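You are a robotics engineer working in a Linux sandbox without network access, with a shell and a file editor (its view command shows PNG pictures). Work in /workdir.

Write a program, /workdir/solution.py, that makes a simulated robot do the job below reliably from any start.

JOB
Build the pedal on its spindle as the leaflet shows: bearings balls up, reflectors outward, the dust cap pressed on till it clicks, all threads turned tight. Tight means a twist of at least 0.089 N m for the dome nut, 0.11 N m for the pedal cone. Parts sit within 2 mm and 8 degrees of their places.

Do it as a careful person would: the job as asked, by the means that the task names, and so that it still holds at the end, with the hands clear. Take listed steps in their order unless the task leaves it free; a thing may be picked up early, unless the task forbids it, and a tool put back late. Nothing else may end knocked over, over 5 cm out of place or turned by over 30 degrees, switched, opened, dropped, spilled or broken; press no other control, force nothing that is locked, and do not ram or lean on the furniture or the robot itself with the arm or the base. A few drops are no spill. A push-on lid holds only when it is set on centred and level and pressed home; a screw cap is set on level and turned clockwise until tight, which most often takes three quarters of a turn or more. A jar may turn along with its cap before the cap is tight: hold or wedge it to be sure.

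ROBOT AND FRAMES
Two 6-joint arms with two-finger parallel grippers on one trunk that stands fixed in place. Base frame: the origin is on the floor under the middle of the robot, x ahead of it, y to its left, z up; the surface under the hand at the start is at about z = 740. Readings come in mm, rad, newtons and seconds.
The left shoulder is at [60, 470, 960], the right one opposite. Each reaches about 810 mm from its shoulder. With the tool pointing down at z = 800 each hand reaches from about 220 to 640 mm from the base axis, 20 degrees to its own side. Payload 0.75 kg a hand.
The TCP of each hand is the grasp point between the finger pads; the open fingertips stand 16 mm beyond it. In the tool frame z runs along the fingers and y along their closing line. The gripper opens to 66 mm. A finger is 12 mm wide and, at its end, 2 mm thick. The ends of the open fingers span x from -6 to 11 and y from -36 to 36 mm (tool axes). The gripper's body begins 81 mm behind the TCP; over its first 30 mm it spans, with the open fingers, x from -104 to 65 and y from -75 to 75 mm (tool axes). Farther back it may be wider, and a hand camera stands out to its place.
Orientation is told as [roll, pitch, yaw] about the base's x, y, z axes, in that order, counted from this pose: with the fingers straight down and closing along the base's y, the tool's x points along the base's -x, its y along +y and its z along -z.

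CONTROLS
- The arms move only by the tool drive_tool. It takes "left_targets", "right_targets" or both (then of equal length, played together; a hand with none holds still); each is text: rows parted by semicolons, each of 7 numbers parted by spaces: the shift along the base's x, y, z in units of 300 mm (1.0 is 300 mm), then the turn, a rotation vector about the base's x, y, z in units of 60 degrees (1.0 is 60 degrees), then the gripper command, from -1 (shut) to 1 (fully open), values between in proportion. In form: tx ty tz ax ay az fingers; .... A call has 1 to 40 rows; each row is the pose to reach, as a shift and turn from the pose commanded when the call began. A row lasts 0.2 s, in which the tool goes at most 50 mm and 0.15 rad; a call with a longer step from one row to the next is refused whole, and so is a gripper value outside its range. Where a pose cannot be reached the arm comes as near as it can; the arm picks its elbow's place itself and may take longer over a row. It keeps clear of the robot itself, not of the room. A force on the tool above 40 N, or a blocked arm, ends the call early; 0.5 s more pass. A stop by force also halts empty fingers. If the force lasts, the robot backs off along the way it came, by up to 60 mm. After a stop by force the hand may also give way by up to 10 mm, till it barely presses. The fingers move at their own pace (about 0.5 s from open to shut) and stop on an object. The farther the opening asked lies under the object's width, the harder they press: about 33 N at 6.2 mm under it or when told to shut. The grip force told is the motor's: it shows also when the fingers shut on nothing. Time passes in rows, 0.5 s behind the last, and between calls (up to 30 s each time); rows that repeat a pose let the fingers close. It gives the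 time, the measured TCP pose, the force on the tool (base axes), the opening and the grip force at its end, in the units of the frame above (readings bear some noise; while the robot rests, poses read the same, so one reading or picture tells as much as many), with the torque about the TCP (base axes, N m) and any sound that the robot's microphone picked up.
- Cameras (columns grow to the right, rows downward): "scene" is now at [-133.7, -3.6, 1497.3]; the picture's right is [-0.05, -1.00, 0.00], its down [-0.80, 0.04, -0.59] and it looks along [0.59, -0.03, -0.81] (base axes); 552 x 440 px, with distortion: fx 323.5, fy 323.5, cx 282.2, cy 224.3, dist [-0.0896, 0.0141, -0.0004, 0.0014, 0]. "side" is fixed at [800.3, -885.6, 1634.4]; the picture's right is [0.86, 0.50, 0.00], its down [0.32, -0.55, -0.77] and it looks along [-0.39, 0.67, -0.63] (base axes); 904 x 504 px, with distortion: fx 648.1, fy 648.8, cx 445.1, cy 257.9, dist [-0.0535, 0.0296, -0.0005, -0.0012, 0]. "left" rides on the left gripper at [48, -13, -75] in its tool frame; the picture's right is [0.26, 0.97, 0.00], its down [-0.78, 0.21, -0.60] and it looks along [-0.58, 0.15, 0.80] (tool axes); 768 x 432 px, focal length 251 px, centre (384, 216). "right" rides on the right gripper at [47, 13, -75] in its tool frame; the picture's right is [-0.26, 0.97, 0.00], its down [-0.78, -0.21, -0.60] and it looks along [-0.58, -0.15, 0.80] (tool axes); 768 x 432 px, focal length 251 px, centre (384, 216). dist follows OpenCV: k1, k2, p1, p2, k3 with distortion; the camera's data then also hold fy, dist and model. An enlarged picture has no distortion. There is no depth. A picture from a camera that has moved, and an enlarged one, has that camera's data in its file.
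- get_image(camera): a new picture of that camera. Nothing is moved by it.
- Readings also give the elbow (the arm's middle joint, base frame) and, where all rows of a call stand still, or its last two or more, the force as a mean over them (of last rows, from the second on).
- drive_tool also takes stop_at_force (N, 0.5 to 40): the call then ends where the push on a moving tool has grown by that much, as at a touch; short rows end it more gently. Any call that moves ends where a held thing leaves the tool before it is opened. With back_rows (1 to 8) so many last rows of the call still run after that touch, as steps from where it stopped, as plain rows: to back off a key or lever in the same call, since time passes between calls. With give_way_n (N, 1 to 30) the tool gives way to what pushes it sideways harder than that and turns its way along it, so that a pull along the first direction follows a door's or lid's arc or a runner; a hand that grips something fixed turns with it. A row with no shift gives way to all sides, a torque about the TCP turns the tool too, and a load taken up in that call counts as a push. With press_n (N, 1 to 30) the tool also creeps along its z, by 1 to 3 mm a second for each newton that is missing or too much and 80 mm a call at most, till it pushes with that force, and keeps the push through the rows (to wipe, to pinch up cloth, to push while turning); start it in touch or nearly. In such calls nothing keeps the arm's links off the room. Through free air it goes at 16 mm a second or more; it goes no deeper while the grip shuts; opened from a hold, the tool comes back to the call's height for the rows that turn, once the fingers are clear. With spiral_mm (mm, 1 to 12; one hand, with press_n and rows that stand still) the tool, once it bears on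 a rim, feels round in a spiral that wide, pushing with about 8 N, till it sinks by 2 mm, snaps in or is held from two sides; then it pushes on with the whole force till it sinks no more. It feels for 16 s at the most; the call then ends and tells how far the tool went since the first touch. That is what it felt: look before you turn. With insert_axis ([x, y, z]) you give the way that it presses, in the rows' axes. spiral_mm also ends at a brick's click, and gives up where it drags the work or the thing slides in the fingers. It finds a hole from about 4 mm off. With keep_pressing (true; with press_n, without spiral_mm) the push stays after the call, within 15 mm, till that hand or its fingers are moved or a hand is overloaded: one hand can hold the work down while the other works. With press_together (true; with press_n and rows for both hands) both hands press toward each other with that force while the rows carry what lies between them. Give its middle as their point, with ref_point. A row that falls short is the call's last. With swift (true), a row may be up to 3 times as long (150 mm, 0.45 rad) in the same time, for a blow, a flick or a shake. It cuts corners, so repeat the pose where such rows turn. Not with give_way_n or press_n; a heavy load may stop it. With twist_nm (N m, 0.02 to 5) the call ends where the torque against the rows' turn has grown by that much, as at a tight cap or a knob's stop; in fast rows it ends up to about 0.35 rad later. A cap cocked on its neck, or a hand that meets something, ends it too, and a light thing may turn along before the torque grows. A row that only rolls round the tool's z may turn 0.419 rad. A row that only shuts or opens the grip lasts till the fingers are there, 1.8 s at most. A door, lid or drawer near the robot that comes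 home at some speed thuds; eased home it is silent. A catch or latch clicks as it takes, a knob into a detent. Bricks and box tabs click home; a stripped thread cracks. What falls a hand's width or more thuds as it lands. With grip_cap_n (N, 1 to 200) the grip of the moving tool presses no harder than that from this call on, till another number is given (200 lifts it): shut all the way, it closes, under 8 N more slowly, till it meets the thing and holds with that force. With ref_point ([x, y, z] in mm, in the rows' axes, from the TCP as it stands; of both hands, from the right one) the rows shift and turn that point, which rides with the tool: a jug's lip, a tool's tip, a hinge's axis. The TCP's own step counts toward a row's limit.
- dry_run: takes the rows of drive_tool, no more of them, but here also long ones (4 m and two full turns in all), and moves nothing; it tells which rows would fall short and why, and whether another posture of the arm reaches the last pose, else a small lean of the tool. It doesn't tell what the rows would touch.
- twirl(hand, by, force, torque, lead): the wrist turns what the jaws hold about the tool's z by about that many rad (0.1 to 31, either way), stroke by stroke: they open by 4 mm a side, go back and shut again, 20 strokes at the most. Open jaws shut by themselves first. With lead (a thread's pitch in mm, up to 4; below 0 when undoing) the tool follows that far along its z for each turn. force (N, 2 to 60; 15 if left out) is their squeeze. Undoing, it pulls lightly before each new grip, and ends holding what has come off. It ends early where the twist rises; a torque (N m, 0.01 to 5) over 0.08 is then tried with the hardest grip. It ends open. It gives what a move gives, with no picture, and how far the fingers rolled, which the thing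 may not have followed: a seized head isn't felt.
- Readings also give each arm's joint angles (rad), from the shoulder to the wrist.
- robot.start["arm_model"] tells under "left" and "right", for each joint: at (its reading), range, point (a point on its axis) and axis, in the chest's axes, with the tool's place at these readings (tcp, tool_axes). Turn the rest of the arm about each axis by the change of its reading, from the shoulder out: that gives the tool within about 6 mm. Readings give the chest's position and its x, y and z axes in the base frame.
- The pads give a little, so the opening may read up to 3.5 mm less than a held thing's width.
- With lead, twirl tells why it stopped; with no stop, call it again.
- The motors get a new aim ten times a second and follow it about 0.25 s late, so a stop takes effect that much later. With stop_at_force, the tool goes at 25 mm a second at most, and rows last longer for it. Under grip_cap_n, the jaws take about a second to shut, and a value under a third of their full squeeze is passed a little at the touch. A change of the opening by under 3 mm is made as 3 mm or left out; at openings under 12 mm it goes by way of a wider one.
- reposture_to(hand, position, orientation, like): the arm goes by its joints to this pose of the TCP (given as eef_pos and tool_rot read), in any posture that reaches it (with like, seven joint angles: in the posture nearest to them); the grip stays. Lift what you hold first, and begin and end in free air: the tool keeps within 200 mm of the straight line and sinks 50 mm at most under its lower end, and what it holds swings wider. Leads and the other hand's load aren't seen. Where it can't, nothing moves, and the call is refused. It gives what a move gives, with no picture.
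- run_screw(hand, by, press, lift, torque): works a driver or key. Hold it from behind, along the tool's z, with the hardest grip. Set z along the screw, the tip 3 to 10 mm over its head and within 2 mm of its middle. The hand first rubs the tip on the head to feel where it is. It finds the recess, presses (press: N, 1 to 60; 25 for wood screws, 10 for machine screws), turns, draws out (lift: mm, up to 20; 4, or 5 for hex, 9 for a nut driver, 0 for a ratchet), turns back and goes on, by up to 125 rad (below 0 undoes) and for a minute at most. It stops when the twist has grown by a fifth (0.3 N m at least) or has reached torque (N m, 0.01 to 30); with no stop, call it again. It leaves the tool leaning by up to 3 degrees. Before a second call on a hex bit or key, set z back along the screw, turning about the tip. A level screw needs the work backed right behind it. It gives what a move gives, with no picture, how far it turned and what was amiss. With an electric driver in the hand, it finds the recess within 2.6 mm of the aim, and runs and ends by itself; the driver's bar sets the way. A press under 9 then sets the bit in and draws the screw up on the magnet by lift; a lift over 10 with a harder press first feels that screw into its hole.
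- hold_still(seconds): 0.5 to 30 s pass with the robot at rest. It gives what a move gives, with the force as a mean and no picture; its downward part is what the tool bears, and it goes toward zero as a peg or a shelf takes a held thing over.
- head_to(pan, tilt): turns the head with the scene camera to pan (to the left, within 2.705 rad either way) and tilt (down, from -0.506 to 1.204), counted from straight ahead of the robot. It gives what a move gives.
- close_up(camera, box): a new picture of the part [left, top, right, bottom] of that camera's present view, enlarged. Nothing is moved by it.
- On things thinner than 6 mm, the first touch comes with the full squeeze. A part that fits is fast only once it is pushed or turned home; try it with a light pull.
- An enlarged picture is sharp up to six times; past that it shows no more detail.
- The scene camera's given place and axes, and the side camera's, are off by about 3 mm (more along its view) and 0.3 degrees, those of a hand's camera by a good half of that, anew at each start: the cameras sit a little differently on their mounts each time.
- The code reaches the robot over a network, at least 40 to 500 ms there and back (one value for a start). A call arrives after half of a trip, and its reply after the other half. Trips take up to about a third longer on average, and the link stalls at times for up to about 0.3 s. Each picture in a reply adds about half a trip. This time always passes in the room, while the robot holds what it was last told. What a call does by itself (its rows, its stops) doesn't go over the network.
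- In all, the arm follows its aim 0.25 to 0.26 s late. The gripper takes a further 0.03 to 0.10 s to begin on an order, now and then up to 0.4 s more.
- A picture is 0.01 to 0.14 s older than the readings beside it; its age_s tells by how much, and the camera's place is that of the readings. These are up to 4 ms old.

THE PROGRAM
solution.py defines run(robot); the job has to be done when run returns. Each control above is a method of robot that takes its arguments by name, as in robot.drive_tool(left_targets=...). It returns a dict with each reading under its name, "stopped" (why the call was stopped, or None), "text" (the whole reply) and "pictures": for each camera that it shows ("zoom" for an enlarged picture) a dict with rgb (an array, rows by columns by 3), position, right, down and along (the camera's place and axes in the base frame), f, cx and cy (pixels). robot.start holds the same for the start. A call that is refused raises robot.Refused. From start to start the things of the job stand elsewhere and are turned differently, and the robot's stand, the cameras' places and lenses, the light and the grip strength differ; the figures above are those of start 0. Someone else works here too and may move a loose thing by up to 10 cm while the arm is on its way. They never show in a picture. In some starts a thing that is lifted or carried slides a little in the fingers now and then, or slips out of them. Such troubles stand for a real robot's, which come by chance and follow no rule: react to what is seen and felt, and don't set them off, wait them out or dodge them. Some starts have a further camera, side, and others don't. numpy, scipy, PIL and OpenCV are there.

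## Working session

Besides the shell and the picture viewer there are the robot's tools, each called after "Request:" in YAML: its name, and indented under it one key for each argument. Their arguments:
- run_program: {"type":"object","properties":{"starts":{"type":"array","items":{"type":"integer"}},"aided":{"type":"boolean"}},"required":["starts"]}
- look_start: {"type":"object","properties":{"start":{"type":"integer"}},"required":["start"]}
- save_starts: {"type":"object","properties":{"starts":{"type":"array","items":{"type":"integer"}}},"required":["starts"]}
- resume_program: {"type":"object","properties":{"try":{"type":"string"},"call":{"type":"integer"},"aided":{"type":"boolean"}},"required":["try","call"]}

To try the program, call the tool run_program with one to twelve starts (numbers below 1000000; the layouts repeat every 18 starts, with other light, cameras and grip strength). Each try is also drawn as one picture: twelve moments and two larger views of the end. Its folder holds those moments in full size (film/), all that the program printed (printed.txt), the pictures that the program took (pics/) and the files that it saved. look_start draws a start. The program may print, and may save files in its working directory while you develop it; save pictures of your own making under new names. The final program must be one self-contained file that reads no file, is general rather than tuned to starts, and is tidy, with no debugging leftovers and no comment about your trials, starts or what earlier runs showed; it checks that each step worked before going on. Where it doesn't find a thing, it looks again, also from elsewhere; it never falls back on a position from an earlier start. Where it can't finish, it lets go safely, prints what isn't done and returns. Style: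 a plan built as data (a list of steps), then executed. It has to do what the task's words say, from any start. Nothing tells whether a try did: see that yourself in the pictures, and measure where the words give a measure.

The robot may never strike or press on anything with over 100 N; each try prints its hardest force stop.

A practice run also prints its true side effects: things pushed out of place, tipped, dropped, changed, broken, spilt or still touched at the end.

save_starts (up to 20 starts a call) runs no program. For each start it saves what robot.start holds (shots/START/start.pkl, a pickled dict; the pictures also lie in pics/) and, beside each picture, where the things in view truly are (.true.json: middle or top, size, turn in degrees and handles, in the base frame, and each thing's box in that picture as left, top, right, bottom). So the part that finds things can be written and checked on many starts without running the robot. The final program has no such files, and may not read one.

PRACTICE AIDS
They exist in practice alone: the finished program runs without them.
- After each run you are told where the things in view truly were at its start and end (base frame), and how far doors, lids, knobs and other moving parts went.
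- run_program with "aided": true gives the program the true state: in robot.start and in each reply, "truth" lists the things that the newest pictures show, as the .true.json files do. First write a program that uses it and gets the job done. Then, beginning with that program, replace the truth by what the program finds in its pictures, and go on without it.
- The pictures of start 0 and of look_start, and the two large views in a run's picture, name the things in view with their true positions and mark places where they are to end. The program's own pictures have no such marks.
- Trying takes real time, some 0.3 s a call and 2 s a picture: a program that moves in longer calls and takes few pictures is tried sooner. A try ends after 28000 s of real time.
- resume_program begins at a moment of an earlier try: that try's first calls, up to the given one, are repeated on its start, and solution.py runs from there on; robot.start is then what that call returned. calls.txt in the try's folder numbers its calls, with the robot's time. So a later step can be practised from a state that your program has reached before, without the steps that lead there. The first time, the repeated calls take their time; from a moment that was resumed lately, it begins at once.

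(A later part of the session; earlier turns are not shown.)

Request:
run_program:
  starts: [160,161,162,163,164,165,166,167,168,169,170,171]

```text
start 160: the program ran to its end; ended at 1693 s after 1363 calls; force stops 2, the hardest at 40 N; side effects: none; picture: runs/048_start160/film.png
truly, at the start (base frame, mm): pedal spindle middle [390.0, -68.0, 805.0], turned -143.0 degrees; blue seal middle [256.0, -224.0, 758.0], turned -92.0 degrees; pedal bearing middle [254.0, -281.0, 760.0], turned -92.0 degrees; studded end plate middle [435.0, 170.0, 789.0], turned 159.0 degrees; pedal barrel middle [350.0, 194.0, 782.0], turned -119.0 degrees; rubber tread block middle [322.0, 148.0, 782.0], turned -51.0 degrees; amber reflector middle [368.0, -366.0, 779.0], turned -92.0 degrees; rubber tread block middle [420.0, 112.0, 782.0], turned 42.0 degrees; amber reflector middle [366.0, -414.0, 779.0], turned -92.0 degrees; outer end plate middle [308.0, 254.0, 762.0], turned -95.0 degrees; pedal washer middle [252.0, -341.0, 759.0], turned -92.0 degrees; pedal washer middle [249.0, -396.0, 759.0], turned -92.0 degrees; pedal bearing middle [311.0, -339.0, 760.0], turned -92.0 degrees; dome nut middle [324.0, -306.0, 756.0], turned 162.0 degrees; dome nut middle [301.0, -232.0, 756.0], turned -118.0 degrees; pedal cone middle [345.0, -444.0, 753.0], turned 34.0 degrees
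truly, at the end (base frame, mm): pedal spindle middle [323.0, -40.0, 805.0], turned -136.0 degrees; blue seal middle [323.0, -40.0, 775.0], turned -107.0 degrees; pedal bearing middle [323.0, -40.0, 780.0], turned -107.0 degrees; studded end plate middle [322.0, -40.0, 822.0], turned -137.0 degrees; pedal barrel middle [323.0, -40.0, 818.0], turned 155.0 degrees; rubber tread block middle [347.0, -18.0, 818.0], turned 43.0 degrees; amber reflector middle [292.0, -68.0, 821.0], turned -138.0 degrees; rubber tread block middle [298.0, -63.0, 818.0], turned -138.0 degrees; amber reflector middle [352.0, -12.0, 821.0], turned -137.0 degrees; outer end plate middle [323.0, -40.0, 855.0], turned 43.0 degrees; pedal washer middle [299.0, -62.0, 855.0], turned -82.0 degrees; pedal washer middle [346.0, -19.0, 855.0], turned -135.0 degrees; pedal bearing middle [323.0, -40.0, 857.0], turned -75.0 degrees; dome nut middle [346.0, -18.0, 863.0], turned -66.0 degrees; dome nut middle [299.0, -62.0, 863.0], turned -74.0 degrees; pedal cone middle [323.0, -40.0, 865.0], turned -162.0 degrees
bring the jig within reach: the jig is not where it was
The pedal is built.

start 161: the program ran to its end; ended at 1685 s after 1249 calls; force stops 0; side effects: none; picture: runs/048_start161/film.png
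truly, at the start (base frame, mm): pedal spindle middle [411.0, 19.0, 805.0], turned -103.0 degrees; blue seal middle [468.0, -122.0, 758.0], turned -78.0 degrees; pedal bearing middle [479.0, -178.0, 760.0], turned -78.0 degrees; studded end plate middle [592.0, 142.0, 780.0], turned 81.0 degrees; pedal barrel middle [403.0, 226.0, 782.0], turned 11.0 degrees; rubber tread block middle [451.0, 260.0, 782.0], turned -109.0 degrees; amber reflector middle [610.0, -233.0, 779.0], turned -78.0 degrees; rubber tread block middle [467.0, 202.0, 782.0], turned 164.0 degrees; amber reflector middle [620.0, -280.0, 779.0], turned -78.0 degrees; outer end plate middle [393.0, 330.0, 762.0], turned -79.0 degrees; pedal washer middle [491.0, -237.0, 759.0], turned -78.0 degrees; pedal washer middle [502.0, -291.0, 759.0], turned -78.0 degrees; pedal bearing middle [548.0, -220.0, 760.0], turned -78.0 degrees; dome nut middle [600.0, -190.0, 756.0], turned 49.0 degrees; dome nut middle [521.0, -129.0, 756.0], turned 49.0 degrees; pedal cone middle [512.0, -334.0, 753.0], turned -125.0 degrees
truly, at the end (base frame, mm): pedal spindle middle [356.0, -29.0, 805.0], turned -105.0 degrees; blue seal middle [356.0, -29.0, 775.0], turned -75.0 degrees; pedal bearing middle [356.0, -29.0, 780.0], turned -47.0 degrees; studded end plate middle [356.0, -29.0, 822.0], turned 74.0 degrees; pedal barrel middle [356.0, -29.0, 818.0], turned -64.0 degrees; rubber tread block middle [366.0, 3.0, 818.0], turned 72.0 degrees; amber reflector middle [344.0, -68.0, 821.0], turned 72.0 degrees; rubber tread block middle [347.0, -60.0, 818.0], turned -108.0 degrees; amber reflector middle [368.0, 11.0, 821.0], turned -108.0 degrees; outer end plate middle [357.0, -29.0, 855.0], turned 73.0 degrees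; pedal washer middle [347.0, -60.0, 855.0], turned -58.0 degrees; pedal washer middle [366.0, 2.0, 855.0], turned -65.0 degrees; pedal bearing middle [356.0, -29.0, 857.0], turned -47.0 degrees; dome nut middle [365.0, 2.0, 863.0], turned -40.0 degrees; dome nut middle [347.0, -60.0, 863.0], turned -151.0 degrees; pedal cone middle [356.0, -29.0, 865.0], turned 39.0 degrees
The pedal is built.

start 162: the program ran to its end; ended at 1707 s after 1259 calls; force stops 0; side effects: none; picture: runs/048_start162/film.png
truly, at the start (base frame, mm): pedal spindle middle [371.0, -68.0, 805.0], turned -86.0 degrees; blue seal middle [313.0, -188.0, 758.0], turned -95.0 degrees; pedal bearing middle [308.0, -245.0, 760.0], turned -95.0 degrees; studded end plate middle [484.0, 87.0, 789.0], turned -7.0 degrees; pedal barrel middle [431.0, 136.0, 782.0], turned 151.0 degrees; rubber tread block middle [378.0, 132.0, 782.0], turned 58.0 degrees; amber reflector middle [418.0, -334.0, 779.0], turned -95.0 degrees; rubber tread block middle [484.0, 163.0, 782.0], turned -27.0 degrees; amber reflector middle [413.0, -382.0, 779.0], turned -95.0 degrees; outer end plate middle [379.0, 280.0, 762.0], turned -99.0 degrees; pedal washer middle [303.0, -305.0, 759.0], turned -95.0 degrees; pedal washer middle [298.0, -359.0, 759.0], turned -95.0 degrees; pedal bearing middle [362.0, -305.0, 760.0], turned -95.0 degrees; dome nut middle [369.0, -272.0, 756.0], turned -50.0 degrees; dome nut middle [376.0, -228.0, 756.0], turned -180.0 degrees; pedal cone middle [358.0, -175.0, 753.0], turned 104.0 degrees
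truly, at the end (base frame, mm): pedal spindle middle [293.0, -3.0, 805.0], turned -83.0 degrees; blue seal middle [293.0, -3.0, 775.0], turned -71.0 degrees; pedal bearing middle [293.0, -3.0, 780.0], turned -84.0 degrees; studded end plate middle [293.0, -4.0, 822.0], turned -84.0 degrees; pedal barrel middle [294.0, -3.0, 818.0], turned 125.0 degrees; rubber tread block middle [297.0, -36.0, 818.0], turned -86.0 degrees; amber reflector middle [297.0, -45.0, 821.0], turned -86.0 degrees; rubber tread block middle [290.0, 30.0, 818.0], turned 96.0 degrees; amber reflector middle [289.0, 38.0, 821.0], turned -84.0 degrees; outer end plate middle [293.0, -4.0, 855.0], turned -85.0 degrees; pedal washer middle [297.0, -35.0, 855.0], turned -24.0 degrees; pedal washer middle [291.0, 29.0, 855.0], turned 46.0 degrees; pedal bearing middle [293.0, -3.0, 857.0], turned -42.0 degrees; dome nut middle [297.0, -35.0, 863.0], turned 30.0 degrees; dome nut middle [290.0, 28.0, 863.0], turned -75.0 degrees; pedal cone middle [293.0, -3.0, 865.0], turned -69.0 degrees
The pedal is built.

start 163: the program ran to its end; ended at 1846 s after 1455 calls; force stops 4, the hardest at 40 N; side effects: none; picture: runs/048_start163/film.png
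truly, at the start (base frame, mm): pedal spindle middle [522.0, -14.0, 805.0], turned -58.0 degrees; blue seal middle [370.0, -141.0, 758.0], turned -102.0 degrees; pedal bearing middle [358.0, -197.0, 760.0], turned -102.0 degrees; studded end plate middle [642.0, 215.0, 785.0], turned -9.0 degrees; pedal barrel middle [528.0, 149.0, 782.0], turned -177.0 degrees; rubber tread block middle [509.0, 237.0, 782.0], turned 75.0 degrees; amber reflector middle [457.0, -298.0, 779.0], turned -102.0 degrees; rubber tread block middle [473.0, 177.0, 782.0], turned -170.0 degrees; amber reflector middle [447.0, -345.0, 779.0], turned -102.0 degrees; outer end plate middle [479.0, 298.0, 762.0], turned -104.0 degrees; pedal washer middle [346.0, -255.0, 759.0], turned -102.0 degrees; pedal washer middle [335.0, -309.0, 759.0], turned -102.0 degrees; pedal bearing middle [405.0, -262.0, 760.0], turned -102.0 degrees; dome nut middle [456.0, -229.0, 756.0], turned 90.0 degrees; dome nut middle [400.0, -203.0, 756.0], turned -46.0 degrees; pedal cone middle [310.0, -201.0, 744.0], turned -75.0 degrees
truly, at the end (base frame, mm): pedal spindle middle [334.0, 4.0, 805.0], turned -51.0 degrees; blue seal middle [334.0, 4.0, 775.0], turned -79.0 degrees; pedal bearing middle [334.0, 4.0, 780.0], turned -82.0 degrees; studded end plate middle [334.0, 4.0, 822.0], turned -51.0 degrees; pedal barrel middle [334.0, 4.0, 818.0], turned 165.0 degrees; rubber tread block middle [313.0, 29.0, 818.0], turned 131.0 degrees; amber reflector middle [361.0, -29.0, 821.0], turned -50.0 degrees; rubber tread block middle [355.0, -22.0, 818.0], turned -50.0 degrees; amber reflector middle [308.0, 35.0, 821.0], turned -49.0 degrees; outer end plate middle [334.0, 4.0, 855.0], turned -51.0 degrees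; pedal washer middle [355.0, -21.0, 855.0], turned -72.0 degrees; pedal washer middle [314.0, 28.0, 855.0], turned -6.0 degrees; pedal bearing middle [335.0, 3.0, 857.0], turned -81.0 degrees; dome nut middle [314.0, 28.0, 863.0], turned 173.0 degrees; dome nut middle [355.0, -21.0, 863.0], turned 66.0 degrees; pedal cone middle [334.0, 4.0, 865.0], turned 114.0 degrees
bring the jig within reach: the jig is not where it was
The pedal is built.

start 164: the program ran to its end; ended at 2317 s after 1578 calls; force stops 1, the hardest at 40 N; side effects: none; picture: runs/048_start164/film.png
truly, at the start (base frame, mm): pedal spindle middle [525.0, -39.0, 805.0], turned 69.0 degrees; blue seal middle [378.0, -158.0, 758.0], turned -101.0 degrees; pedal bearing middle [367.0, -214.0, 760.0], turned -101.0 degrees; studded end plate middle [614.0, 316.0, 791.0], turned 103.0 degrees; pedal barrel middle [532.0, 225.0, 782.0], turned -135.0 degrees; rubber tread block middle [571.0, 128.0, 782.0], turned 143.0 degrees; amber reflector middle [467.0, -315.0, 779.0], turned -101.0 degrees; rubber tread block middle [527.0, 164.0, 782.0], turned -44.0 degrees; amber reflector middle [458.0, -362.0, 779.0], turned -101.0 degrees; outer end plate middle [503.0, 286.0, 762.0], turned -106.0 degrees; pedal washer middle [356.0, -273.0, 759.0], turned -101.0 degrees; pedal washer middle [346.0, -327.0, 759.0], turned -101.0 degrees; pedal bearing middle [415.0, -279.0, 760.0], turned -101.0 degrees; dome nut middle [461.0, -233.0, 756.0], turned 105.0 degrees; dome nut middle [493.0, -278.0, 756.0], turned 17.0 degrees; pedal cone middle [301.0, -326.0, 750.0], turned 81.0 degrees
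truly, at the end (base frame, mm): pedal spindle middle [313.0, -6.0, 805.0], turned 67.0 degrees; blue seal middle [313.0, -6.0, 775.0], turned -82.0 degrees; pedal bearing middle [313.0, -6.0, 780.0], turned -82.0 degrees; studded end plate middle [313.0, -5.0, 822.0], turned 66.0 degrees; pedal barrel middle [313.0, -5.0, 818.0], turned -155.0 degrees; rubber tread block middle [327.0, 25.0, 818.0], turned 65.0 degrees; amber reflector middle [330.0, 32.0, 821.0], turned -115.0 degrees; rubber tread block middle [299.0, -35.0, 818.0], turned -115.0 degrees; amber reflector middle [296.0, -43.0, 821.0], turned -115.0 degrees; outer end plate middle [313.0, -5.0, 855.0], turned -114.0 degrees; pedal washer middle [326.0, 24.0, 855.0], turned -18.0 degrees; pedal washer middle [300.0, -35.0, 855.0], turned -74.0 degrees; pedal bearing middle [313.0, -5.0, 857.0], turned -54.0 degrees; dome nut middle [300.0, -35.0, 863.0], turned -169.0 degrees; dome nut middle [326.0, 24.0, 863.0], turned 42.0 degrees; pedal cone middle [313.0, -6.0, 865.0], turned 2.0 degrees
screw on the cone: the cone would not turn tight
The pedal is built.

start 165: the program ran to its end; ended at 1733 s after 1322 calls; force stops 0; side effects: none; picture: runs/048_start165/film.png
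truly, at the start (base frame, mm): pedal spindle middle [457.0, -59.0, 805.0], turned 179.0 degrees; blue seal middle [443.0, -171.0, 758.0], turned -83.0 degrees; pedal bearing middle [450.0, -228.0, 760.0], turned -83.0 degrees; studded end plate middle [610.0, 89.0, 780.0], turned 79.0 degrees; pedal barrel middle [408.0, 196.0, 782.0], turned -152.0 degrees; rubber tread block middle [476.0, 241.0, 782.0], turned -8.0 degrees; amber reflector middle [576.0, -293.0, 779.0], turned -83.0 degrees; rubber tread block middle [465.0, 166.0, 782.0], turned -40.0 degrees; amber reflector middle [582.0, -340.0, 779.0], turned -83.0 degrees; outer end plate middle [384.0, 292.0, 762.0], turned -81.0 degrees; pedal washer middle [458.0, -287.0, 759.0], turned -83.0 degrees; pedal washer middle [464.0, -342.0, 759.0], turned -83.0 degrees; pedal bearing middle [515.0, -275.0, 760.0], turned -83.0 degrees; dome nut middle [510.0, -185.0, 756.0], turned 15.0 degrees; dome nut middle [545.0, -262.0, 756.0], turned -175.0 degrees; pedal cone middle [512.0, -393.0, 744.0], turned -77.0 degrees
truly, at the end (base frame, mm): pedal spindle middle [335.0, -4.0, 805.0], turned 179.0 degrees; blue seal middle [335.0, -4.0, 775.0], turned -60.0 degrees; pedal bearing middle [335.0, -4.0, 780.0], turned -61.0 degrees; studded end plate middle [335.0, -4.0, 822.0], turned -1.0 degrees; pedal barrel middle [335.0, -4.0, 818.0], turned 178.0 degrees; rubber tread block middle [302.0, -4.0, 818.0], turned -178.0 degrees; amber reflector middle [293.0, -4.0, 821.0], turned -178.0 degrees; rubber tread block middle [368.0, -4.0, 818.0], turned 2.0 degrees; amber reflector middle [376.0, -3.0, 821.0], turned -179.0 degrees; outer end plate middle [335.0, -4.0, 855.0], turned 179.0 degrees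; pedal washer middle [302.0, -4.0, 855.0], turned -53.0 degrees; pedal washer middle [367.0, -5.0, 855.0], turned -42.0 degrees; pedal bearing middle [334.0, -4.0, 858.0], turned -60.0 degrees; dome nut middle [303.0, -4.0, 863.0], turned 79.0 degrees; dome nut middle [367.0, -4.0, 863.0], turned -175.0 degrees; pedal cone middle [335.0, -4.0, 865.0], turned 48.0 degrees
The pedal is built.

start 166: the program ran to its end; ended at 1665 s after 1350 calls; force stops 0; side effects: none; picture: runs/048_start166/film.png
truly, at the start (base frame, mm): pedal spindle middle [434.0, -35.0, 805.0], turned 154.0 degrees; blue seal middle [324.0, -164.0, 758.0], turned -88.0 degrees; pedal bearing middle [326.0, -221.0, 760.0], turned -88.0 degrees; studded end plate middle [518.0, 292.0, 785.0], turned 149.0 degrees; pedal barrel middle [387.0, 261.0, 782.0], turned 116.0 degrees; rubber tread block middle [377.0, 174.0, 782.0], turned -156.0 degrees; amber reflector middle [446.0, -296.0, 779.0], turned -88.0 degrees; rubber tread block middle [334.0, 132.0, 782.0], turned -90.0 degrees; amber reflector middle [448.0, -344.0, 779.0], turned -88.0 degrees; outer end plate middle [335.0, 289.0, 762.0], turned -90.0 degrees; pedal washer middle [328.0, -281.0, 759.0], turned -88.0 degrees; pedal washer middle [330.0, -336.0, 759.0], turned -88.0 degrees; pedal bearing middle [387.0, -274.0, 760.0], turned -88.0 degrees; dome nut middle [460.0, -244.0, 756.0], turned 164.0 degrees; dome nut middle [358.0, -178.0, 756.0], turned 33.0 degrees; pedal cone middle [296.0, -386.0, 750.0], turned -67.0 degrees
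truly, at the end (base frame, mm): pedal spindle middle [349.0, 3.0, 805.0], turned 152.0 degrees; blue seal middle [349.0, 3.0, 775.0], turned 31.0 degrees; pedal bearing middle [349.0, 3.0, 780.0], turned 31.0 degrees; studded end plate middle [349.0, 3.0, 822.0], turned -29.0 degrees; pedal barrel middle [349.0, 3.0, 818.0], turned 149.0 degrees; rubber tread block middle [377.0, -13.0, 818.0], turned -32.0 degrees; amber reflector middle [313.0, 23.0, 821.0], turned -29.0 degrees; rubber tread block middle [320.0, 19.0, 818.0], turned 152.0 degrees; amber reflector middle [384.0, -17.0, 821.0], turned -32.0 degrees; outer end plate middle [349.0, 3.0, 855.0], turned 150.0 degrees; pedal washer middle [320.0, 18.0, 855.0], turned -48.0 degrees; pedal washer middle [376.0, -13.0, 855.0], turned 39.0 degrees; pedal bearing middle [349.0, 3.0, 858.0], turned -59.0 degrees; dome nut middle [321.0, 18.0, 863.0], turned -108.0 degrees; dome nut middle [376.0, -13.0, 863.0], turned 67.0 degrees; pedal cone middle [349.0, 3.0, 865.0], turned 27.0 degrees
bring the jig within reach: the jig is not where it was
The pedal is built.

start 167: the program ran to its end; ended at 1869 s after 1435 calls; force stops 0; side effects: none; picture: runs/048_start167/film.png
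truly, at the start (base frame, mm): pedal spindle middle [477.0, 121.0, 805.0], turned -22.0 degrees; blue seal middle [467.0, -68.0, 758.0], turned -77.0 degrees; pedal bearing middle [480.0, -123.0, 760.0], turned -77.0 degrees; studded end plate middle [584.0, 470.0, 785.0], turned 47.0 degrees; pedal barrel middle [491.0, 278.0, 782.0], turned 11.0 degrees; rubber tread block middle [499.0, 322.0, 782.0], turned -117.0 degrees; amber reflector middle [612.0, -175.0, 779.0], turned -77.0 degrees; rubber tread block middle [464.0, 371.0, 782.0], turned 103.0 degrees; amber reflector middle [623.0, -221.0, 779.0], turned -77.0 degrees; outer end plate middle [411.0, 428.0, 762.0], turned -81.0 degrees; pedal washer middle [494.0, -182.0, 759.0], turned -77.0 degrees; pedal washer middle [506.0, -235.0, 759.0], turned -77.0 degrees; pedal bearing middle [550.0, -163.0, 760.0], turned -77.0 degrees; dome nut middle [579.0, -138.0, 756.0], turned -100.0 degrees; dome nut middle [522.0, -92.0, 756.0], turned 27.0 degrees; pedal cone middle [608.0, -269.0, 750.0], turned 7.0 degrees
truly, at the end (base frame, mm): pedal spindle middle [421.0, 88.0, 805.0], turned -23.0 degrees; blue seal middle [421.0, 88.0, 775.0], turned -19.0 degrees; pedal bearing middle [421.0, 88.0, 780.0], turned 8.0 degrees; studded end plate middle [420.0, 88.0, 822.0], turned -24.0 degrees; pedal barrel middle [421.0, 88.0, 818.0], turned -17.0 degrees; rubber tread block middle [390.0, 102.0, 818.0], turned 157.0 degrees; amber reflector middle [458.0, 72.0, 821.0], turned -25.0 degrees; rubber tread block middle [451.0, 75.0, 818.0], turned -25.0 degrees; amber reflector middle [383.0, 105.0, 821.0], turned -22.0 degrees; outer end plate middle [421.0, 88.0, 855.0], turned -24.0 degrees; pedal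 washer middle [450.0, 76.0, 855.0], turned -116.0 degrees; pedal washer middle [391.0, 101.0, 855.0], turned -125.0 degrees; pedal bearing middle [421.0, 89.0, 857.0], turned -83.0 degrees; dome nut middle [391.0, 101.0, 863.0], turned 152.0 degrees; dome nut middle [450.0, 76.0, 863.0], turned -68.0 degrees; pedal cone middle [421.0, 88.0, 865.0], turned -78.0 degrees
The pedal is built.

start 168: the program ran to its end; ended at 1821 s after 1339 calls; force stops 0; side effects: none; picture: runs/048_start168/film.png
truly, at the start (base frame, mm): pedal spindle middle [469.0, -23.0, 805.0], turned 22.0 degrees; blue seal middle [376.0, -185.0, 758.0], turned -89.0 degrees; pedal bearing middle [376.0, -242.0, 760.0], turned -89.0 degrees; studded end plate middle [485.0, 101.0, 789.0], turned -153.0 degrees; pedal barrel middle [466.0, 161.0, 782.0], turned 123.0 degrees; rubber tread block middle [375.0, 148.0, 782.0], turned 156.0 degrees; amber reflector middle [494.0, -321.0, 779.0], turned -89.0 degrees; rubber tread block middle [406.0, 105.0, 782.0], turned -94.0 degrees; amber reflector middle [495.0, -369.0, 779.0], turned -89.0 degrees; outer end plate middle [388.0, 269.0, 762.0], turned -89.0 degrees; pedal washer middle [377.0, -302.0, 759.0], turned -89.0 degrees; pedal washer middle [378.0, -357.0, 759.0], turned -89.0 degrees; pedal bearing middle [436.0, -297.0, 760.0], turned -89.0 degrees; dome nut middle [460.0, -211.0, 756.0], turned -135.0 degrees; dome nut middle [499.0, -191.0, 756.0], turned -31.0 degrees; pedal cone middle [338.0, -392.0, 750.0], turned 84.0 degrees
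truly, at the end (base frame, mm): pedal spindle middle [336.0, -12.0, 805.0], turned 23.0 degrees; blue seal middle [336.0, -12.0, 775.0], turned -67.0 degrees; pedal bearing middle [336.0, -13.0, 780.0], turned -59.0 degrees; studded end plate middle [335.0, -13.0, 822.0], turned -158.0 degrees; pedal barrel middle [336.0, -12.0, 818.0], turned 80.0 degrees; rubber tread block middle [305.0, -25.0, 818.0], turned -155.0 degrees; amber reflector middle [374.0, 4.0, 821.0], turned -155.0 degrees; rubber tread block middle [366.0, 0.0, 818.0], turned 25.0 degrees; amber reflector middle [298.0, -29.0, 821.0], turned -155.0 degrees; outer end plate middle [336.0, -13.0, 855.0], turned 22.0 degrees; pedal washer middle [365.0, 0.0, 855.0], turned 55.0 degrees; pedal washer middle [306.0, -25.0, 855.0], turned -125.0 degrees; pedal bearing middle [336.0, -13.0, 858.0], turned -66.0 degrees; dome nut middle [365.0, 0.0, 863.0], turned -22.0 degrees; dome nut middle [306.0, -25.0, 863.0], turned 1.0 degrees; pedal cone middle [336.0, -12.0, 865.0], turned -139.0 degrees
screw on the first dome nut: the dome nut is not where it was
The pedal is built.

start 169: the program ran to its end; ended at 2477 s after 1542 calls; force stops 5, the hardest at 40 N; side effects: none; picture: runs/048_start169/film.png
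truly, at the start (base frame, mm): pedal spindle middle [443.0, 11.0, 805.0], turned -102.0 degrees; blue seal middle [403.0, -135.0, 758.0], turned -87.0 degrees; pedal bearing middle [406.0, -192.0, 760.0], turned -87.0 degrees; studded end plate middle [605.0, 296.0, 749.0], turned -80.0 degrees; pedal barrel middle [453.0, 211.0, 782.0], turned 36.0 degrees; rubber tread block middle [450.0, 271.0, 782.0], turned -88.0 degrees; amber reflector middle [526.0, -266.0, 779.0], turned -87.0 degrees; rubber tread block middle [447.0, 159.0, 782.0], turned 27.0 degrees; amber reflector middle [529.0, -314.0, 779.0], turned -87.0 degrees; outer end plate middle [400.0, 314.0, 762.0], turned -90.0 degrees; pedal washer middle [408.0, -252.0, 759.0], turned -87.0 degrees; pedal washer middle [411.0, -307.0, 759.0], turned -87.0 degrees; pedal bearing middle [467.0, -244.0, 760.0], turned -87.0 degrees; dome nut middle [521.0, -226.0, 756.0], turned -28.0 degrees; dome nut middle [470.0, -126.0, 756.0], turned -26.0 degrees; pedal cone middle [546.0, -354.0, 749.0], turned -13.0 degrees
truly, at the end (base frame, mm): pedal spindle middle [320.0, -11.0, 805.0], turned -110.0 degrees; blue seal middle [320.0, -11.0, 775.0], turned -80.0 degrees; pedal bearing middle [320.0, -11.0, 780.0], turned -50.0 degrees; studded end plate middle [320.0, -11.0, 822.0], turned -109.0 degrees; pedal barrel middle [320.0, -11.0, 818.0], turned 15.0 degrees; rubber tread block middle [310.0, -42.0, 818.0], turned -108.0 degrees; amber reflector middle [307.0, -50.0, 821.0], turned -108.0 degrees; rubber tread block middle [331.0, 20.0, 818.0], turned 72.0 degrees; amber reflector middle [333.0, 28.0, 821.0], turned -108.0 degrees; outer end plate middle [320.0, -11.0, 855.0], turned -109.0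 degrees; pedal washer middle [310.0, -41.0, 855.0], turned -35.0 degrees; pedal washer middle [330.0, 19.0, 855.0], turned -47.0 degrees; pedal bearing middle [320.0, -11.0, 858.0], turned -51.0 degrees; dome nut middle [331.0, 19.0, 863.0], turned 7.0 degrees; dome nut middle [310.0, -41.0, 863.0], turned 44.0 degrees; pedal cone middle [320.0, -11.0, 865.0], turned -126.0 degrees
bring the jig within reach: the jig is not where it was
The pedal is built.

start 170: the program ran to its end; ended at 1515 s after 1336 calls; force stops 0; side effects: none; picture: runs/048_start170/film.png
truly, at the start (base frame, mm): pedal spindle middle [393.0, 23.0, 805.0], turned -101.0 degrees; blue seal middle [335.0, -134.0, 758.0], turned -92.0 degrees; pedal bearing middle [333.0, -191.0, 760.0], turned -92.0 degrees; studded end plate middle [523.0, 278.0, 786.0], turned 175.0 degrees; pedal barrel middle [418.0, 232.0, 782.0], turned 46.0 degrees; rubber tread block middle [438.0, 171.0, 782.0], turned 5.0 degrees; amber reflector middle [448.0, -274.0, 779.0], turned -92.0 degrees; rubber tread block middle [393.0, 158.0, 782.0], turned 126.0 degrees; amber reflector middle [447.0, -322.0, 779.0], turned -92.0 degrees; outer end plate middle [356.0, 318.0, 762.0], turned -91.0 degrees; pedal washer middle [332.0, -251.0, 759.0], turned -92.0 degrees; pedal washer middle [330.0, -306.0, 759.0], turned -92.0 degrees; pedal bearing middle [391.0, -248.0, 760.0], turned -92.0 degrees; dome nut middle [395.0, -196.0, 756.0], turned -52.0 degrees; dome nut middle [437.0, -137.0, 756.0], turned -90.0 degrees; pedal cone middle [497.0, -366.0, 744.0], turned 104.0 degrees
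truly, at the end (base frame, mm): pedal spindle middle [306.0, -8.0, 805.0], turned -107.0 degrees; blue seal middle [306.0, -8.0, 775.0], turned -78.0 degrees; pedal bearing middle [306.0, -8.0, 780.0], turned -78.0 degrees; studded end plate middle [306.0, -8.0, 822.0], turned -108.0 degrees; pedal barrel middle [306.0, -8.0, 818.0], turned 33.0 degrees; rubber tread block middle [315.0, 23.0, 818.0], turned 73.0 degrees; amber reflector middle [293.0, -47.0, 821.0], turned -106.0 degrees; rubber tread block middle [295.0, -40.0, 818.0], turned -106.0 degrees; amber reflector middle [318.0, 31.0, 821.0], turned -106.0 degrees; outer end plate middle [306.0, -8.0, 851.0], turned -108.0 degrees; pedal washer middle [296.0, -39.0, 855.0], turned -79.0 degrees; pedal washer middle [316.0, 23.0, 855.0], turned -164.0 degrees; pedal bearing middle [306.0, -8.0, 857.0], turned -78.0 degrees; dome nut middle [296.0, -39.0, 863.0], turned 3.0 degrees; dome nut middle [315.0, 22.0, 863.0], turned -23.0 degrees; pedal cone middle [306.0, -8.0, 865.0], turned -63.0 degrees
fit the outer plate: stopped in row 7 (left hand): the held thing left the tool; the commanded pose is now the measured one
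press on the dust cap: it is in its seat and was pressed hard, but no click was heard
The pedal is built.

start 171: the program ran to its end; ended at 1677 s after 1252 calls; force stops 1, the hardest at 40 N; side effects: none; picture: runs/048_start171/film.png
truly, at the start (base frame, mm): pedal spindle middle [426.0, -55.0, 805.0], turned -82.0 degrees; blue seal middle [415.0, -218.0, 758.0], turned -87.0 degrees; pedal bearing middle [418.0, -275.0, 760.0], turned -87.0 degrees; studded end plate middle [609.0, 245.0, 791.0], turned 147.0 degrees; pedal barrel middle [531.0, 97.0, 782.0], turned 73.0 degrees; rubber tread block middle [465.0, 154.0, 782.0], turned 87.0 degrees; amber reflector middle [540.0, -348.0, 779.0], turned -87.0 degrees; rubber tread block middle [560.0, 152.0, 782.0], turned 74.0 degrees; amber reflector middle [542.0, -396.0, 779.0], turned -87.0 degrees; outer end plate middle [469.0, 243.0, 762.0], turned -93.0 degrees; pedal washer middle [422.0, -335.0, 759.0], turned -87.0 degrees; pedal washer middle [425.0, -389.0, 759.0], turned -87.0 degrees; pedal bearing middle [480.0, -326.0, 760.0], turned -87.0 degrees; dome nut middle [459.0, -233.0, 756.0], turned 115.0 degrees; dome nut middle [477.0, -264.0, 756.0], turned -87.0 degrees; pedal cone middle [422.0, -440.0, 750.0], turned -68.0 degrees
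truly, at the end (base frame, mm): pedal spindle middle [350.0, -31.0, 805.0], turned -78.0 degrees; blue seal middle [350.0, -31.0, 775.0], turned -76.0 degrees; pedal bearing middle [350.0, -31.0, 780.0], turned -49.0 degrees; studded end plate middle [350.0, -31.0, 822.0], turned 101.0 degrees; pedal barrel middle [351.0, -31.0, 818.0], turned 45.0 degrees; rubber tread block middle [356.0, -64.0, 818.0], turned -80.0 degrees; amber reflector middle [358.0, -72.0, 821.0], turned -80.0 degrees; rubber tread block middle [344.0, 1.0, 818.0], turned 100.0 degrees; amber reflector middle [342.0, 9.0, 821.0], turned -80.0 degrees; outer end plate middle [351.0, -31.0, 855.0], turned -80.0 degrees; pedal washer middle [356.0, -63.0, 855.0], turned -55.0 degrees; pedal washer middle [345.0, 0.0, 855.0], turned -60.0 degrees; pedal bearing middle [351.0, -31.0, 857.0], turned -49.0 degrees; dome nut middle [356.0, -63.0, 863.0], turned -135.0 degrees; dome nut middle [345.0, 0.0, 863.0], turned 41.0 degrees; pedal cone middle [350.0, -31.0, 865.0], turned 66.0 degrees
fit the studded plate: the studded plate is not where it was
The pedal is built.
```

```bash
cd /workdir; ls runs/048_start170 runs/048_start170/film; ls runs/048_start170/pics | wc -l; grep -n "left the tool" runs/048_start170/calls.txt | cut -c1-200; sed -n 1,5p runs/048_start170/calls.txt | cut -c1-200; ls runs/048_start170/pics | head -8
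```

```text
runs/048_start170:
calls.txt
film
film.png
pics
printed.txt
solution.py

runs/048_start170/film:
00_0s.png
01_55s.png
02_94s.png
03_153s.png
04_242s.png
05_373s.png
06_513s.png
07_714s.png
08_878s.png
09_1085s.png
10_1269s.png
11_1515s.png
888
1 2.1 s reposture_to
2 3.6 s reposture_to
3 4.8 s head_to
4 4.8 s get_image
5 5.0 s close_up
000_left.json
000_left.png
000_right.json
000_right.png
000_scene.json
000_scene.png
000_side.json
000_side.png
```

View /workdir/runs/048_start170/film.png

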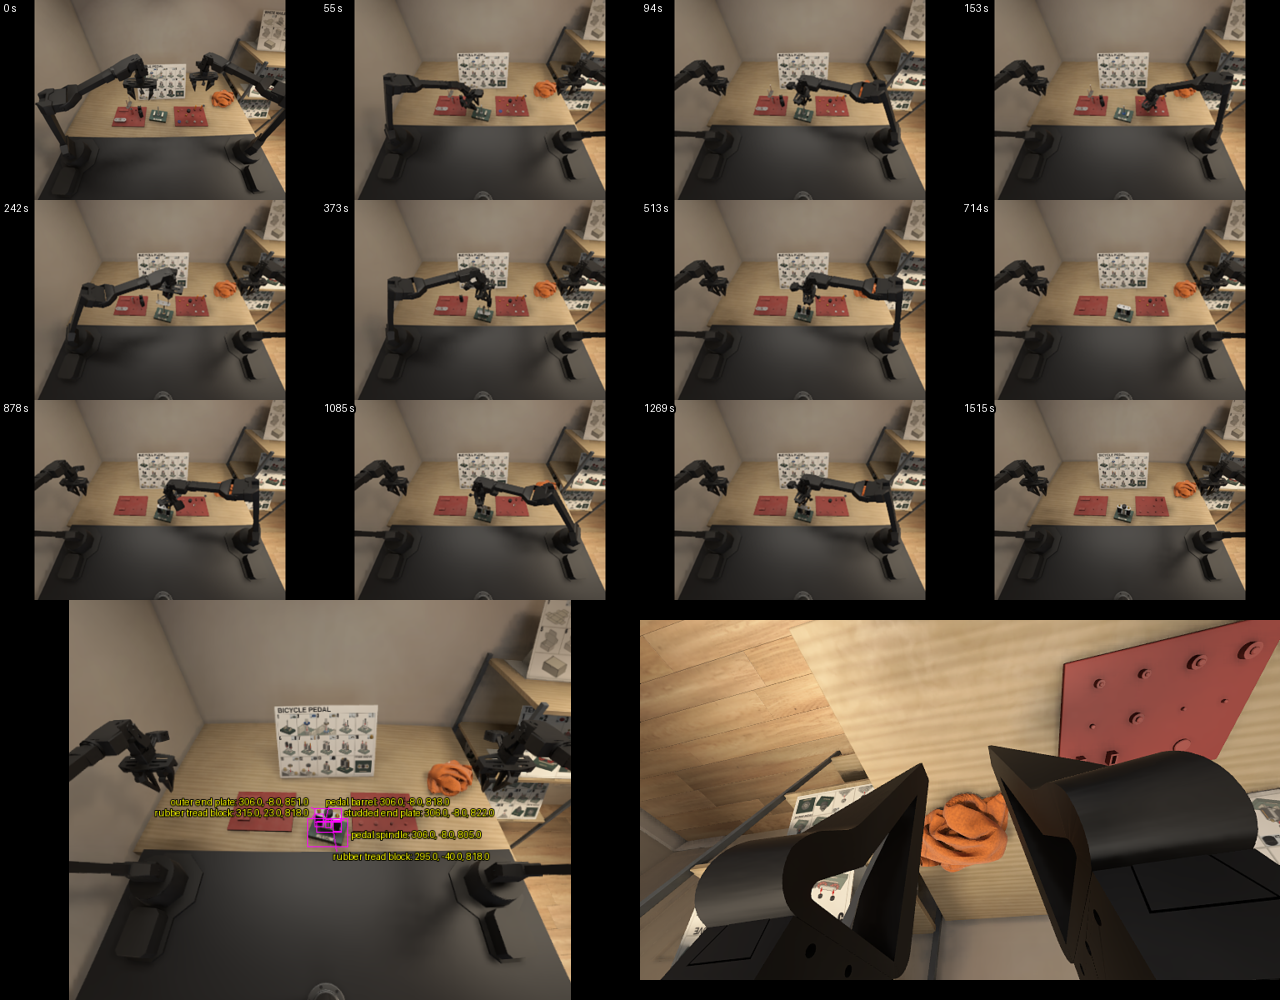

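```bash
cd /workdir && awk '$2>540 && $2<730' runs/048_start170/calls.txt | awk '{printf "%s:%d:%s ", $1,$2,substr($4,1,3)}'; echo; ls runs/048_start170/pics | grep png | sed -n '170,235p' | tr '\n' ' '; cat runs/048_start170/pics/$(ls runs/048_start170/pics | grep json | sed -n 200p); cat tools_mont.py
```

```text
556:540:dri 557:540:get 558:541:clo 559:542:dri 560:542:dri 561:544:dri 562:544:get 563:544:clo 564:546:dri 565:548:dri 566:548:clo 567:553:dri 568:553:get 569:553:clo 570:556:dri 571:556:dri 572:557:dri 573:558:dri 574:559:dri 575:560:dri 576:560:dri 577:560:get 578:561:clo 579:562:dri 580:563:dri 581:563:get 582:563:clo 583:564:dri 584:565:get 585:565:clo 586:566:dri 587:568:dri 588:569:dri 589:570:dri 590:571:dri 591:573:dri 592:573:get 593:573:clo 594:578:dri 595:579:rep 596:580:rep 597:585:dri 598:585:get 599:585:clo 600:587:dri 601:587:get 602:588:clo 603:589:dri 604:590:dri 605:590:get 606:590:clo 607:591:dri 608:592:dri 609:593:dri 610:593:dri 611:595:dri 612:597:dri 613:597:clo 614:599:dri 615:601:dri 616:602:dri 617:607:dri 618:607:rep 619:607:clo 620:608:clo 621:609:clo 622:609:clo 623:609:clo 624:609:clo 625:610:rep 626:610:clo 627:613:rep 628:618:dri 629:618:get 630:618:clo 631:620:dri 632:620:get 633:621:clo 634:622:dri 635:623:get 636:623:clo 637:624:dri 638:625:dri 639:625:get 640:625:clo 641:626:dri 642:627:dri 643:628:dri 644:630:dri 645:630:clo 646:639:dri 647:642:dri 648:642:get 649:642:clo 650:644:dri 651:645:dri 652:646:dri 653:646:get 654:646:clo 655:647:dri 656:648:dri 657:648:get 658:648:clo 659:649:dri 660:650:get 661:650:clo 662:651:dri 663:652:dri 664:652:dri 665:652:get 666:653:clo 667:654:dri 668:654:get 669:655:clo 670:656:dri 671:657:dri 672:658:dri 673:659:dri 674:659:dri 675:660:dri 676:661:dri 677:661:get 678:661:clo 679:662:dri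 680:663:dri 681:664:dri 682:664:get 683:664:clo 684:665:dri 685:665:get 686:665:clo 687:667:dri 688:667:dri 689:667:get 690:668:clo 691:669:dri 692:670:get 693:670:clo 694:671:dri 695:672:dri 696:674:dri 697:674:get 698:674:clo 699:679:dri 700:680:rep 701:681:rep 702:684:dri 703:684:get 704:684:clo 705:686:dri 706:686:get 707:686:clo 708:687:dri 709:689:dri 710:689:get 711:689:clo 712:690:dri 713:691:dri 714:693:dri 715:693:clo 716:697:dri 717:697:get 718:697:clo 719:699:dri 720:700:dri 721:701:dri 722:701:dri 723:701:get 724:702:clo 725:703:dri 726:703:get 727:703:clo 728:705:dri 729:705:get 730:705:clo 731:707:dri 732:708:dri 733:708:get 734:709:clo 735:714:dri 736:714:rep 737:715:rep 738:718:dri 739:718:get 740:718:clo 741:720:dri 742:720:get 743:721:clo 744:722:dri 745:723:dri 746:723:get 747:723:clo 748:724:dri 749:727:dri 750:727:clo 
230_right.png 231_zoom.png 237_left.png 238_zoom.png 240_left.png 241_zoom.png 244_left.png 245_zoom.png 249_zoom.png 252_left.png 253_zoom.png 258_left.png 259_zoom.png 263_left.png 264_zoom.png 267_left.png 268_zoom.png 270_left.png 271_zoom.png 275_left.png 276_zoom.png 289_left.png 290_zoom.png 296_left.png 297_zoom.png 299_left.png 300_zoom.png 305_left.png 306_zoom.png 310_left.png 311_zoom.png 313_left.png 314_zoom.png 317_left.png 318_zoom.png 321_left.png 322_zoom.png 328_left.png 329_zoom.png 332_left.png 333_zoom.png 335_left.png 336_zoom.png 342_zoom.png 344_left.png 345_zoom.png 350_left.png 351_zoom.png 353_left.png 354_zoom.png 356_left.png 357_zoom.png 368_left.png 369_zoom.png 377_left.png 378_zoom.png 380_left.png 381_zoom.png 389_left.png 390_zoom.png 396_left.png 397_zoom.png 399_left.png 400_zoom.png 403_left.png 404_zoom.png {"position": [236.2, -39.6, 932.3], "right": [-0.0185, 0.9969, -0.076], "down": [0.6996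, 0.0673, 0.7113], "along": [0.7143, -0.0401, -0.6987], "f": 549.9, "cx": 215.1, "cy": 339.9, "age_s": 0.033}import sys, cv2, numpy as np
def mont(files, out, cols=3, scale=1.0):
    ims=[cv2.imread(f) for f in files]
    h=max(i.shape[0] for i in ims); w=max(i.shape[1] for i in ims)
    rows=(len(ims)+cols-1)//cols
    M=np.zeros((rows*h,cols*w,3),np.uint8)
    for k,i in enumerate(ims):
        i=i.copy(); cv2.putText(i,'/'.join(files[k].split('/')[-3:]).replace('pics/',''),(5,18),0,0.55,(0,255,0),1)
        M[(k//cols)*h:(k//cols)*h+i.shape[0],(k%cols)*w:(k%cols)*w+i.shape[1]]=i
    if scale!=1: M=cv2.resize(M,None,fx=scale,fy=scale,interpolation=cv2.INTER_AREA)
    cv2.imwrite(out,M)
if __name__=='__main__':
    mont(sys.argv[4:],sys.argv[1],int(sys.argv[2]),float(sys.argv[3]))
```

```bash
cd /workdir && P=runs/048_start170/pics; python3 tools_mont.py v/m.png 3 0.62 $P/599_zoom.png $P/606_zoom.png $P/613_zoom.png $P/626_zoom.png $P/630_zoom.png $P/633_zoom.png $P/640_zoom.png $P/645_zoom.png $P/698_zoom.png
```

```text
[ WARN:0@0.020] global loadsave.cpp:275 findDecoder imread_('runs/048_start170/pics/599_zoom.png'): can't open/read file: check file path/integrity
[ WARN:0@0.020] global loadsave.cpp:275 findDecoder imread_('runs/048_start170/pics/606_zoom.png'): can't open/read file: check file path/integrity
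[ WARN:0@0.046] global loadsave.cpp:275 findDecoder imread_('runs/048_start170/pics/630_zoom.png'): can't open/read file: check file path/integrity
[ WARN:0@0.046] global loadsave.cpp:275 findDecoder imread_('runs/048_start170/pics/633_zoom.png'): can't open/read file: check file path/integrity
[ WARN:0@0.046] global loadsave.cpp:275 findDecoder imread_('runs/048_start170/pics/640_zoom.png'): can't open/read file: check file path/integrity
[ WARN:0@0.046] global loadsave.cpp:275 findDecoder imread_('runs/048_start170/pics/645_zoom.png'): can't open/read file: check file path/integrity
[ WARN:0@0.046] global loadsave.cpp:275 findDecoder imread_('runs/048_start170/pics/698_zoom.png'): can't open/read file: check file path/integrity
Traceback (most recent call last):
  File "/workdir/tools_mont.py", line 13, in <module>
    mont(sys.argv[4:],sys.argv[1],int(sys.argv[2]),float(sys.argv[3]))
    ~~~~^^^^^^^^^^^^^^^^^^^^^^^^^^^^^^^^^^^^^^^^^^^^^^^^^^^^^^^^^^^^^^
  File "/workdir/tools_mont.py", line 4, in mont
    h=max(i.shape[0] for i in ims); w=max(i.shape[1] for i in ims)
  File "/workdir/tools_mont.py", line 4, in <genexpr>
    h=max(i.shape[0] for i in ims); w=max(i.shape[1] for i in ims)
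          ^^^^^^^
AttributeError: 'NoneType' object has no attribute 'shape'
```

View /workdir/v/m.png

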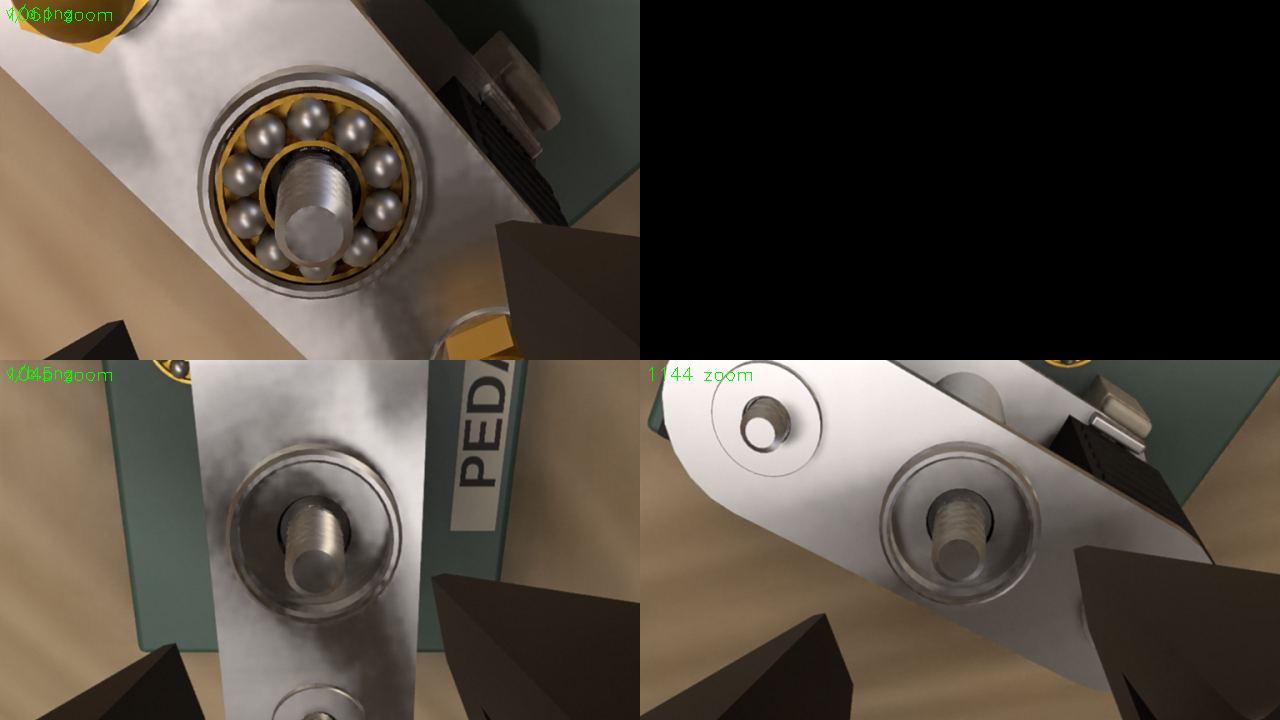

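```bash
cd /workdir && P=runs/048_start170/pics; ls $P | grep png | sort -n | awk -F_ '$1>585 && $1<705' | tr '\n' ' '; F=$(ls $P | grep zoom.png | sort -n); awk '$4=="close_up"{print $1}' runs/048_start170/calls.txt > /tmp/c.txt; echo "$F" | paste /tmp/c.txt - > /tmp/map.txt; python3 tools_mont.py v/m.png 3 0.62 $(for n in 599 606 613 626 630 633 640 645 698; do awk -v n=$n -v P=$P '$1==n{print P"/"$2}' /tmp/map.txt; done)
```

```text
591_right.png 592_zoom.png 597_right.png 598_zoom.png 601_right.png 602_zoom.png 606_right.png 607_zoom.png 610_zoom.png 612_right.png 613_zoom.png 621_right.png 622_zoom.png 625_right.png 626_zoom.png 628_right.png 629_zoom.png 637_right.png 638_zoom.png 643_left.png 644_zoom.png 646_left.png 647_zoom.png 650_left.png 651_zoom.png 658_zoom.png 665_zoom.png 666_zoom.png 667_zoom.png 668_zoom.png 669_zoom.png 670_zoom.png 672_zoom.png 675_left.png 676_zoom.png 678_left.png 679_zoom.png 681_left.png 682_zoom.png 685_left.png 686_zoom.png 691_zoom.png 695_left.png 696_zoom.png 700_left.png 701_zoom.png 704_left.png 
```

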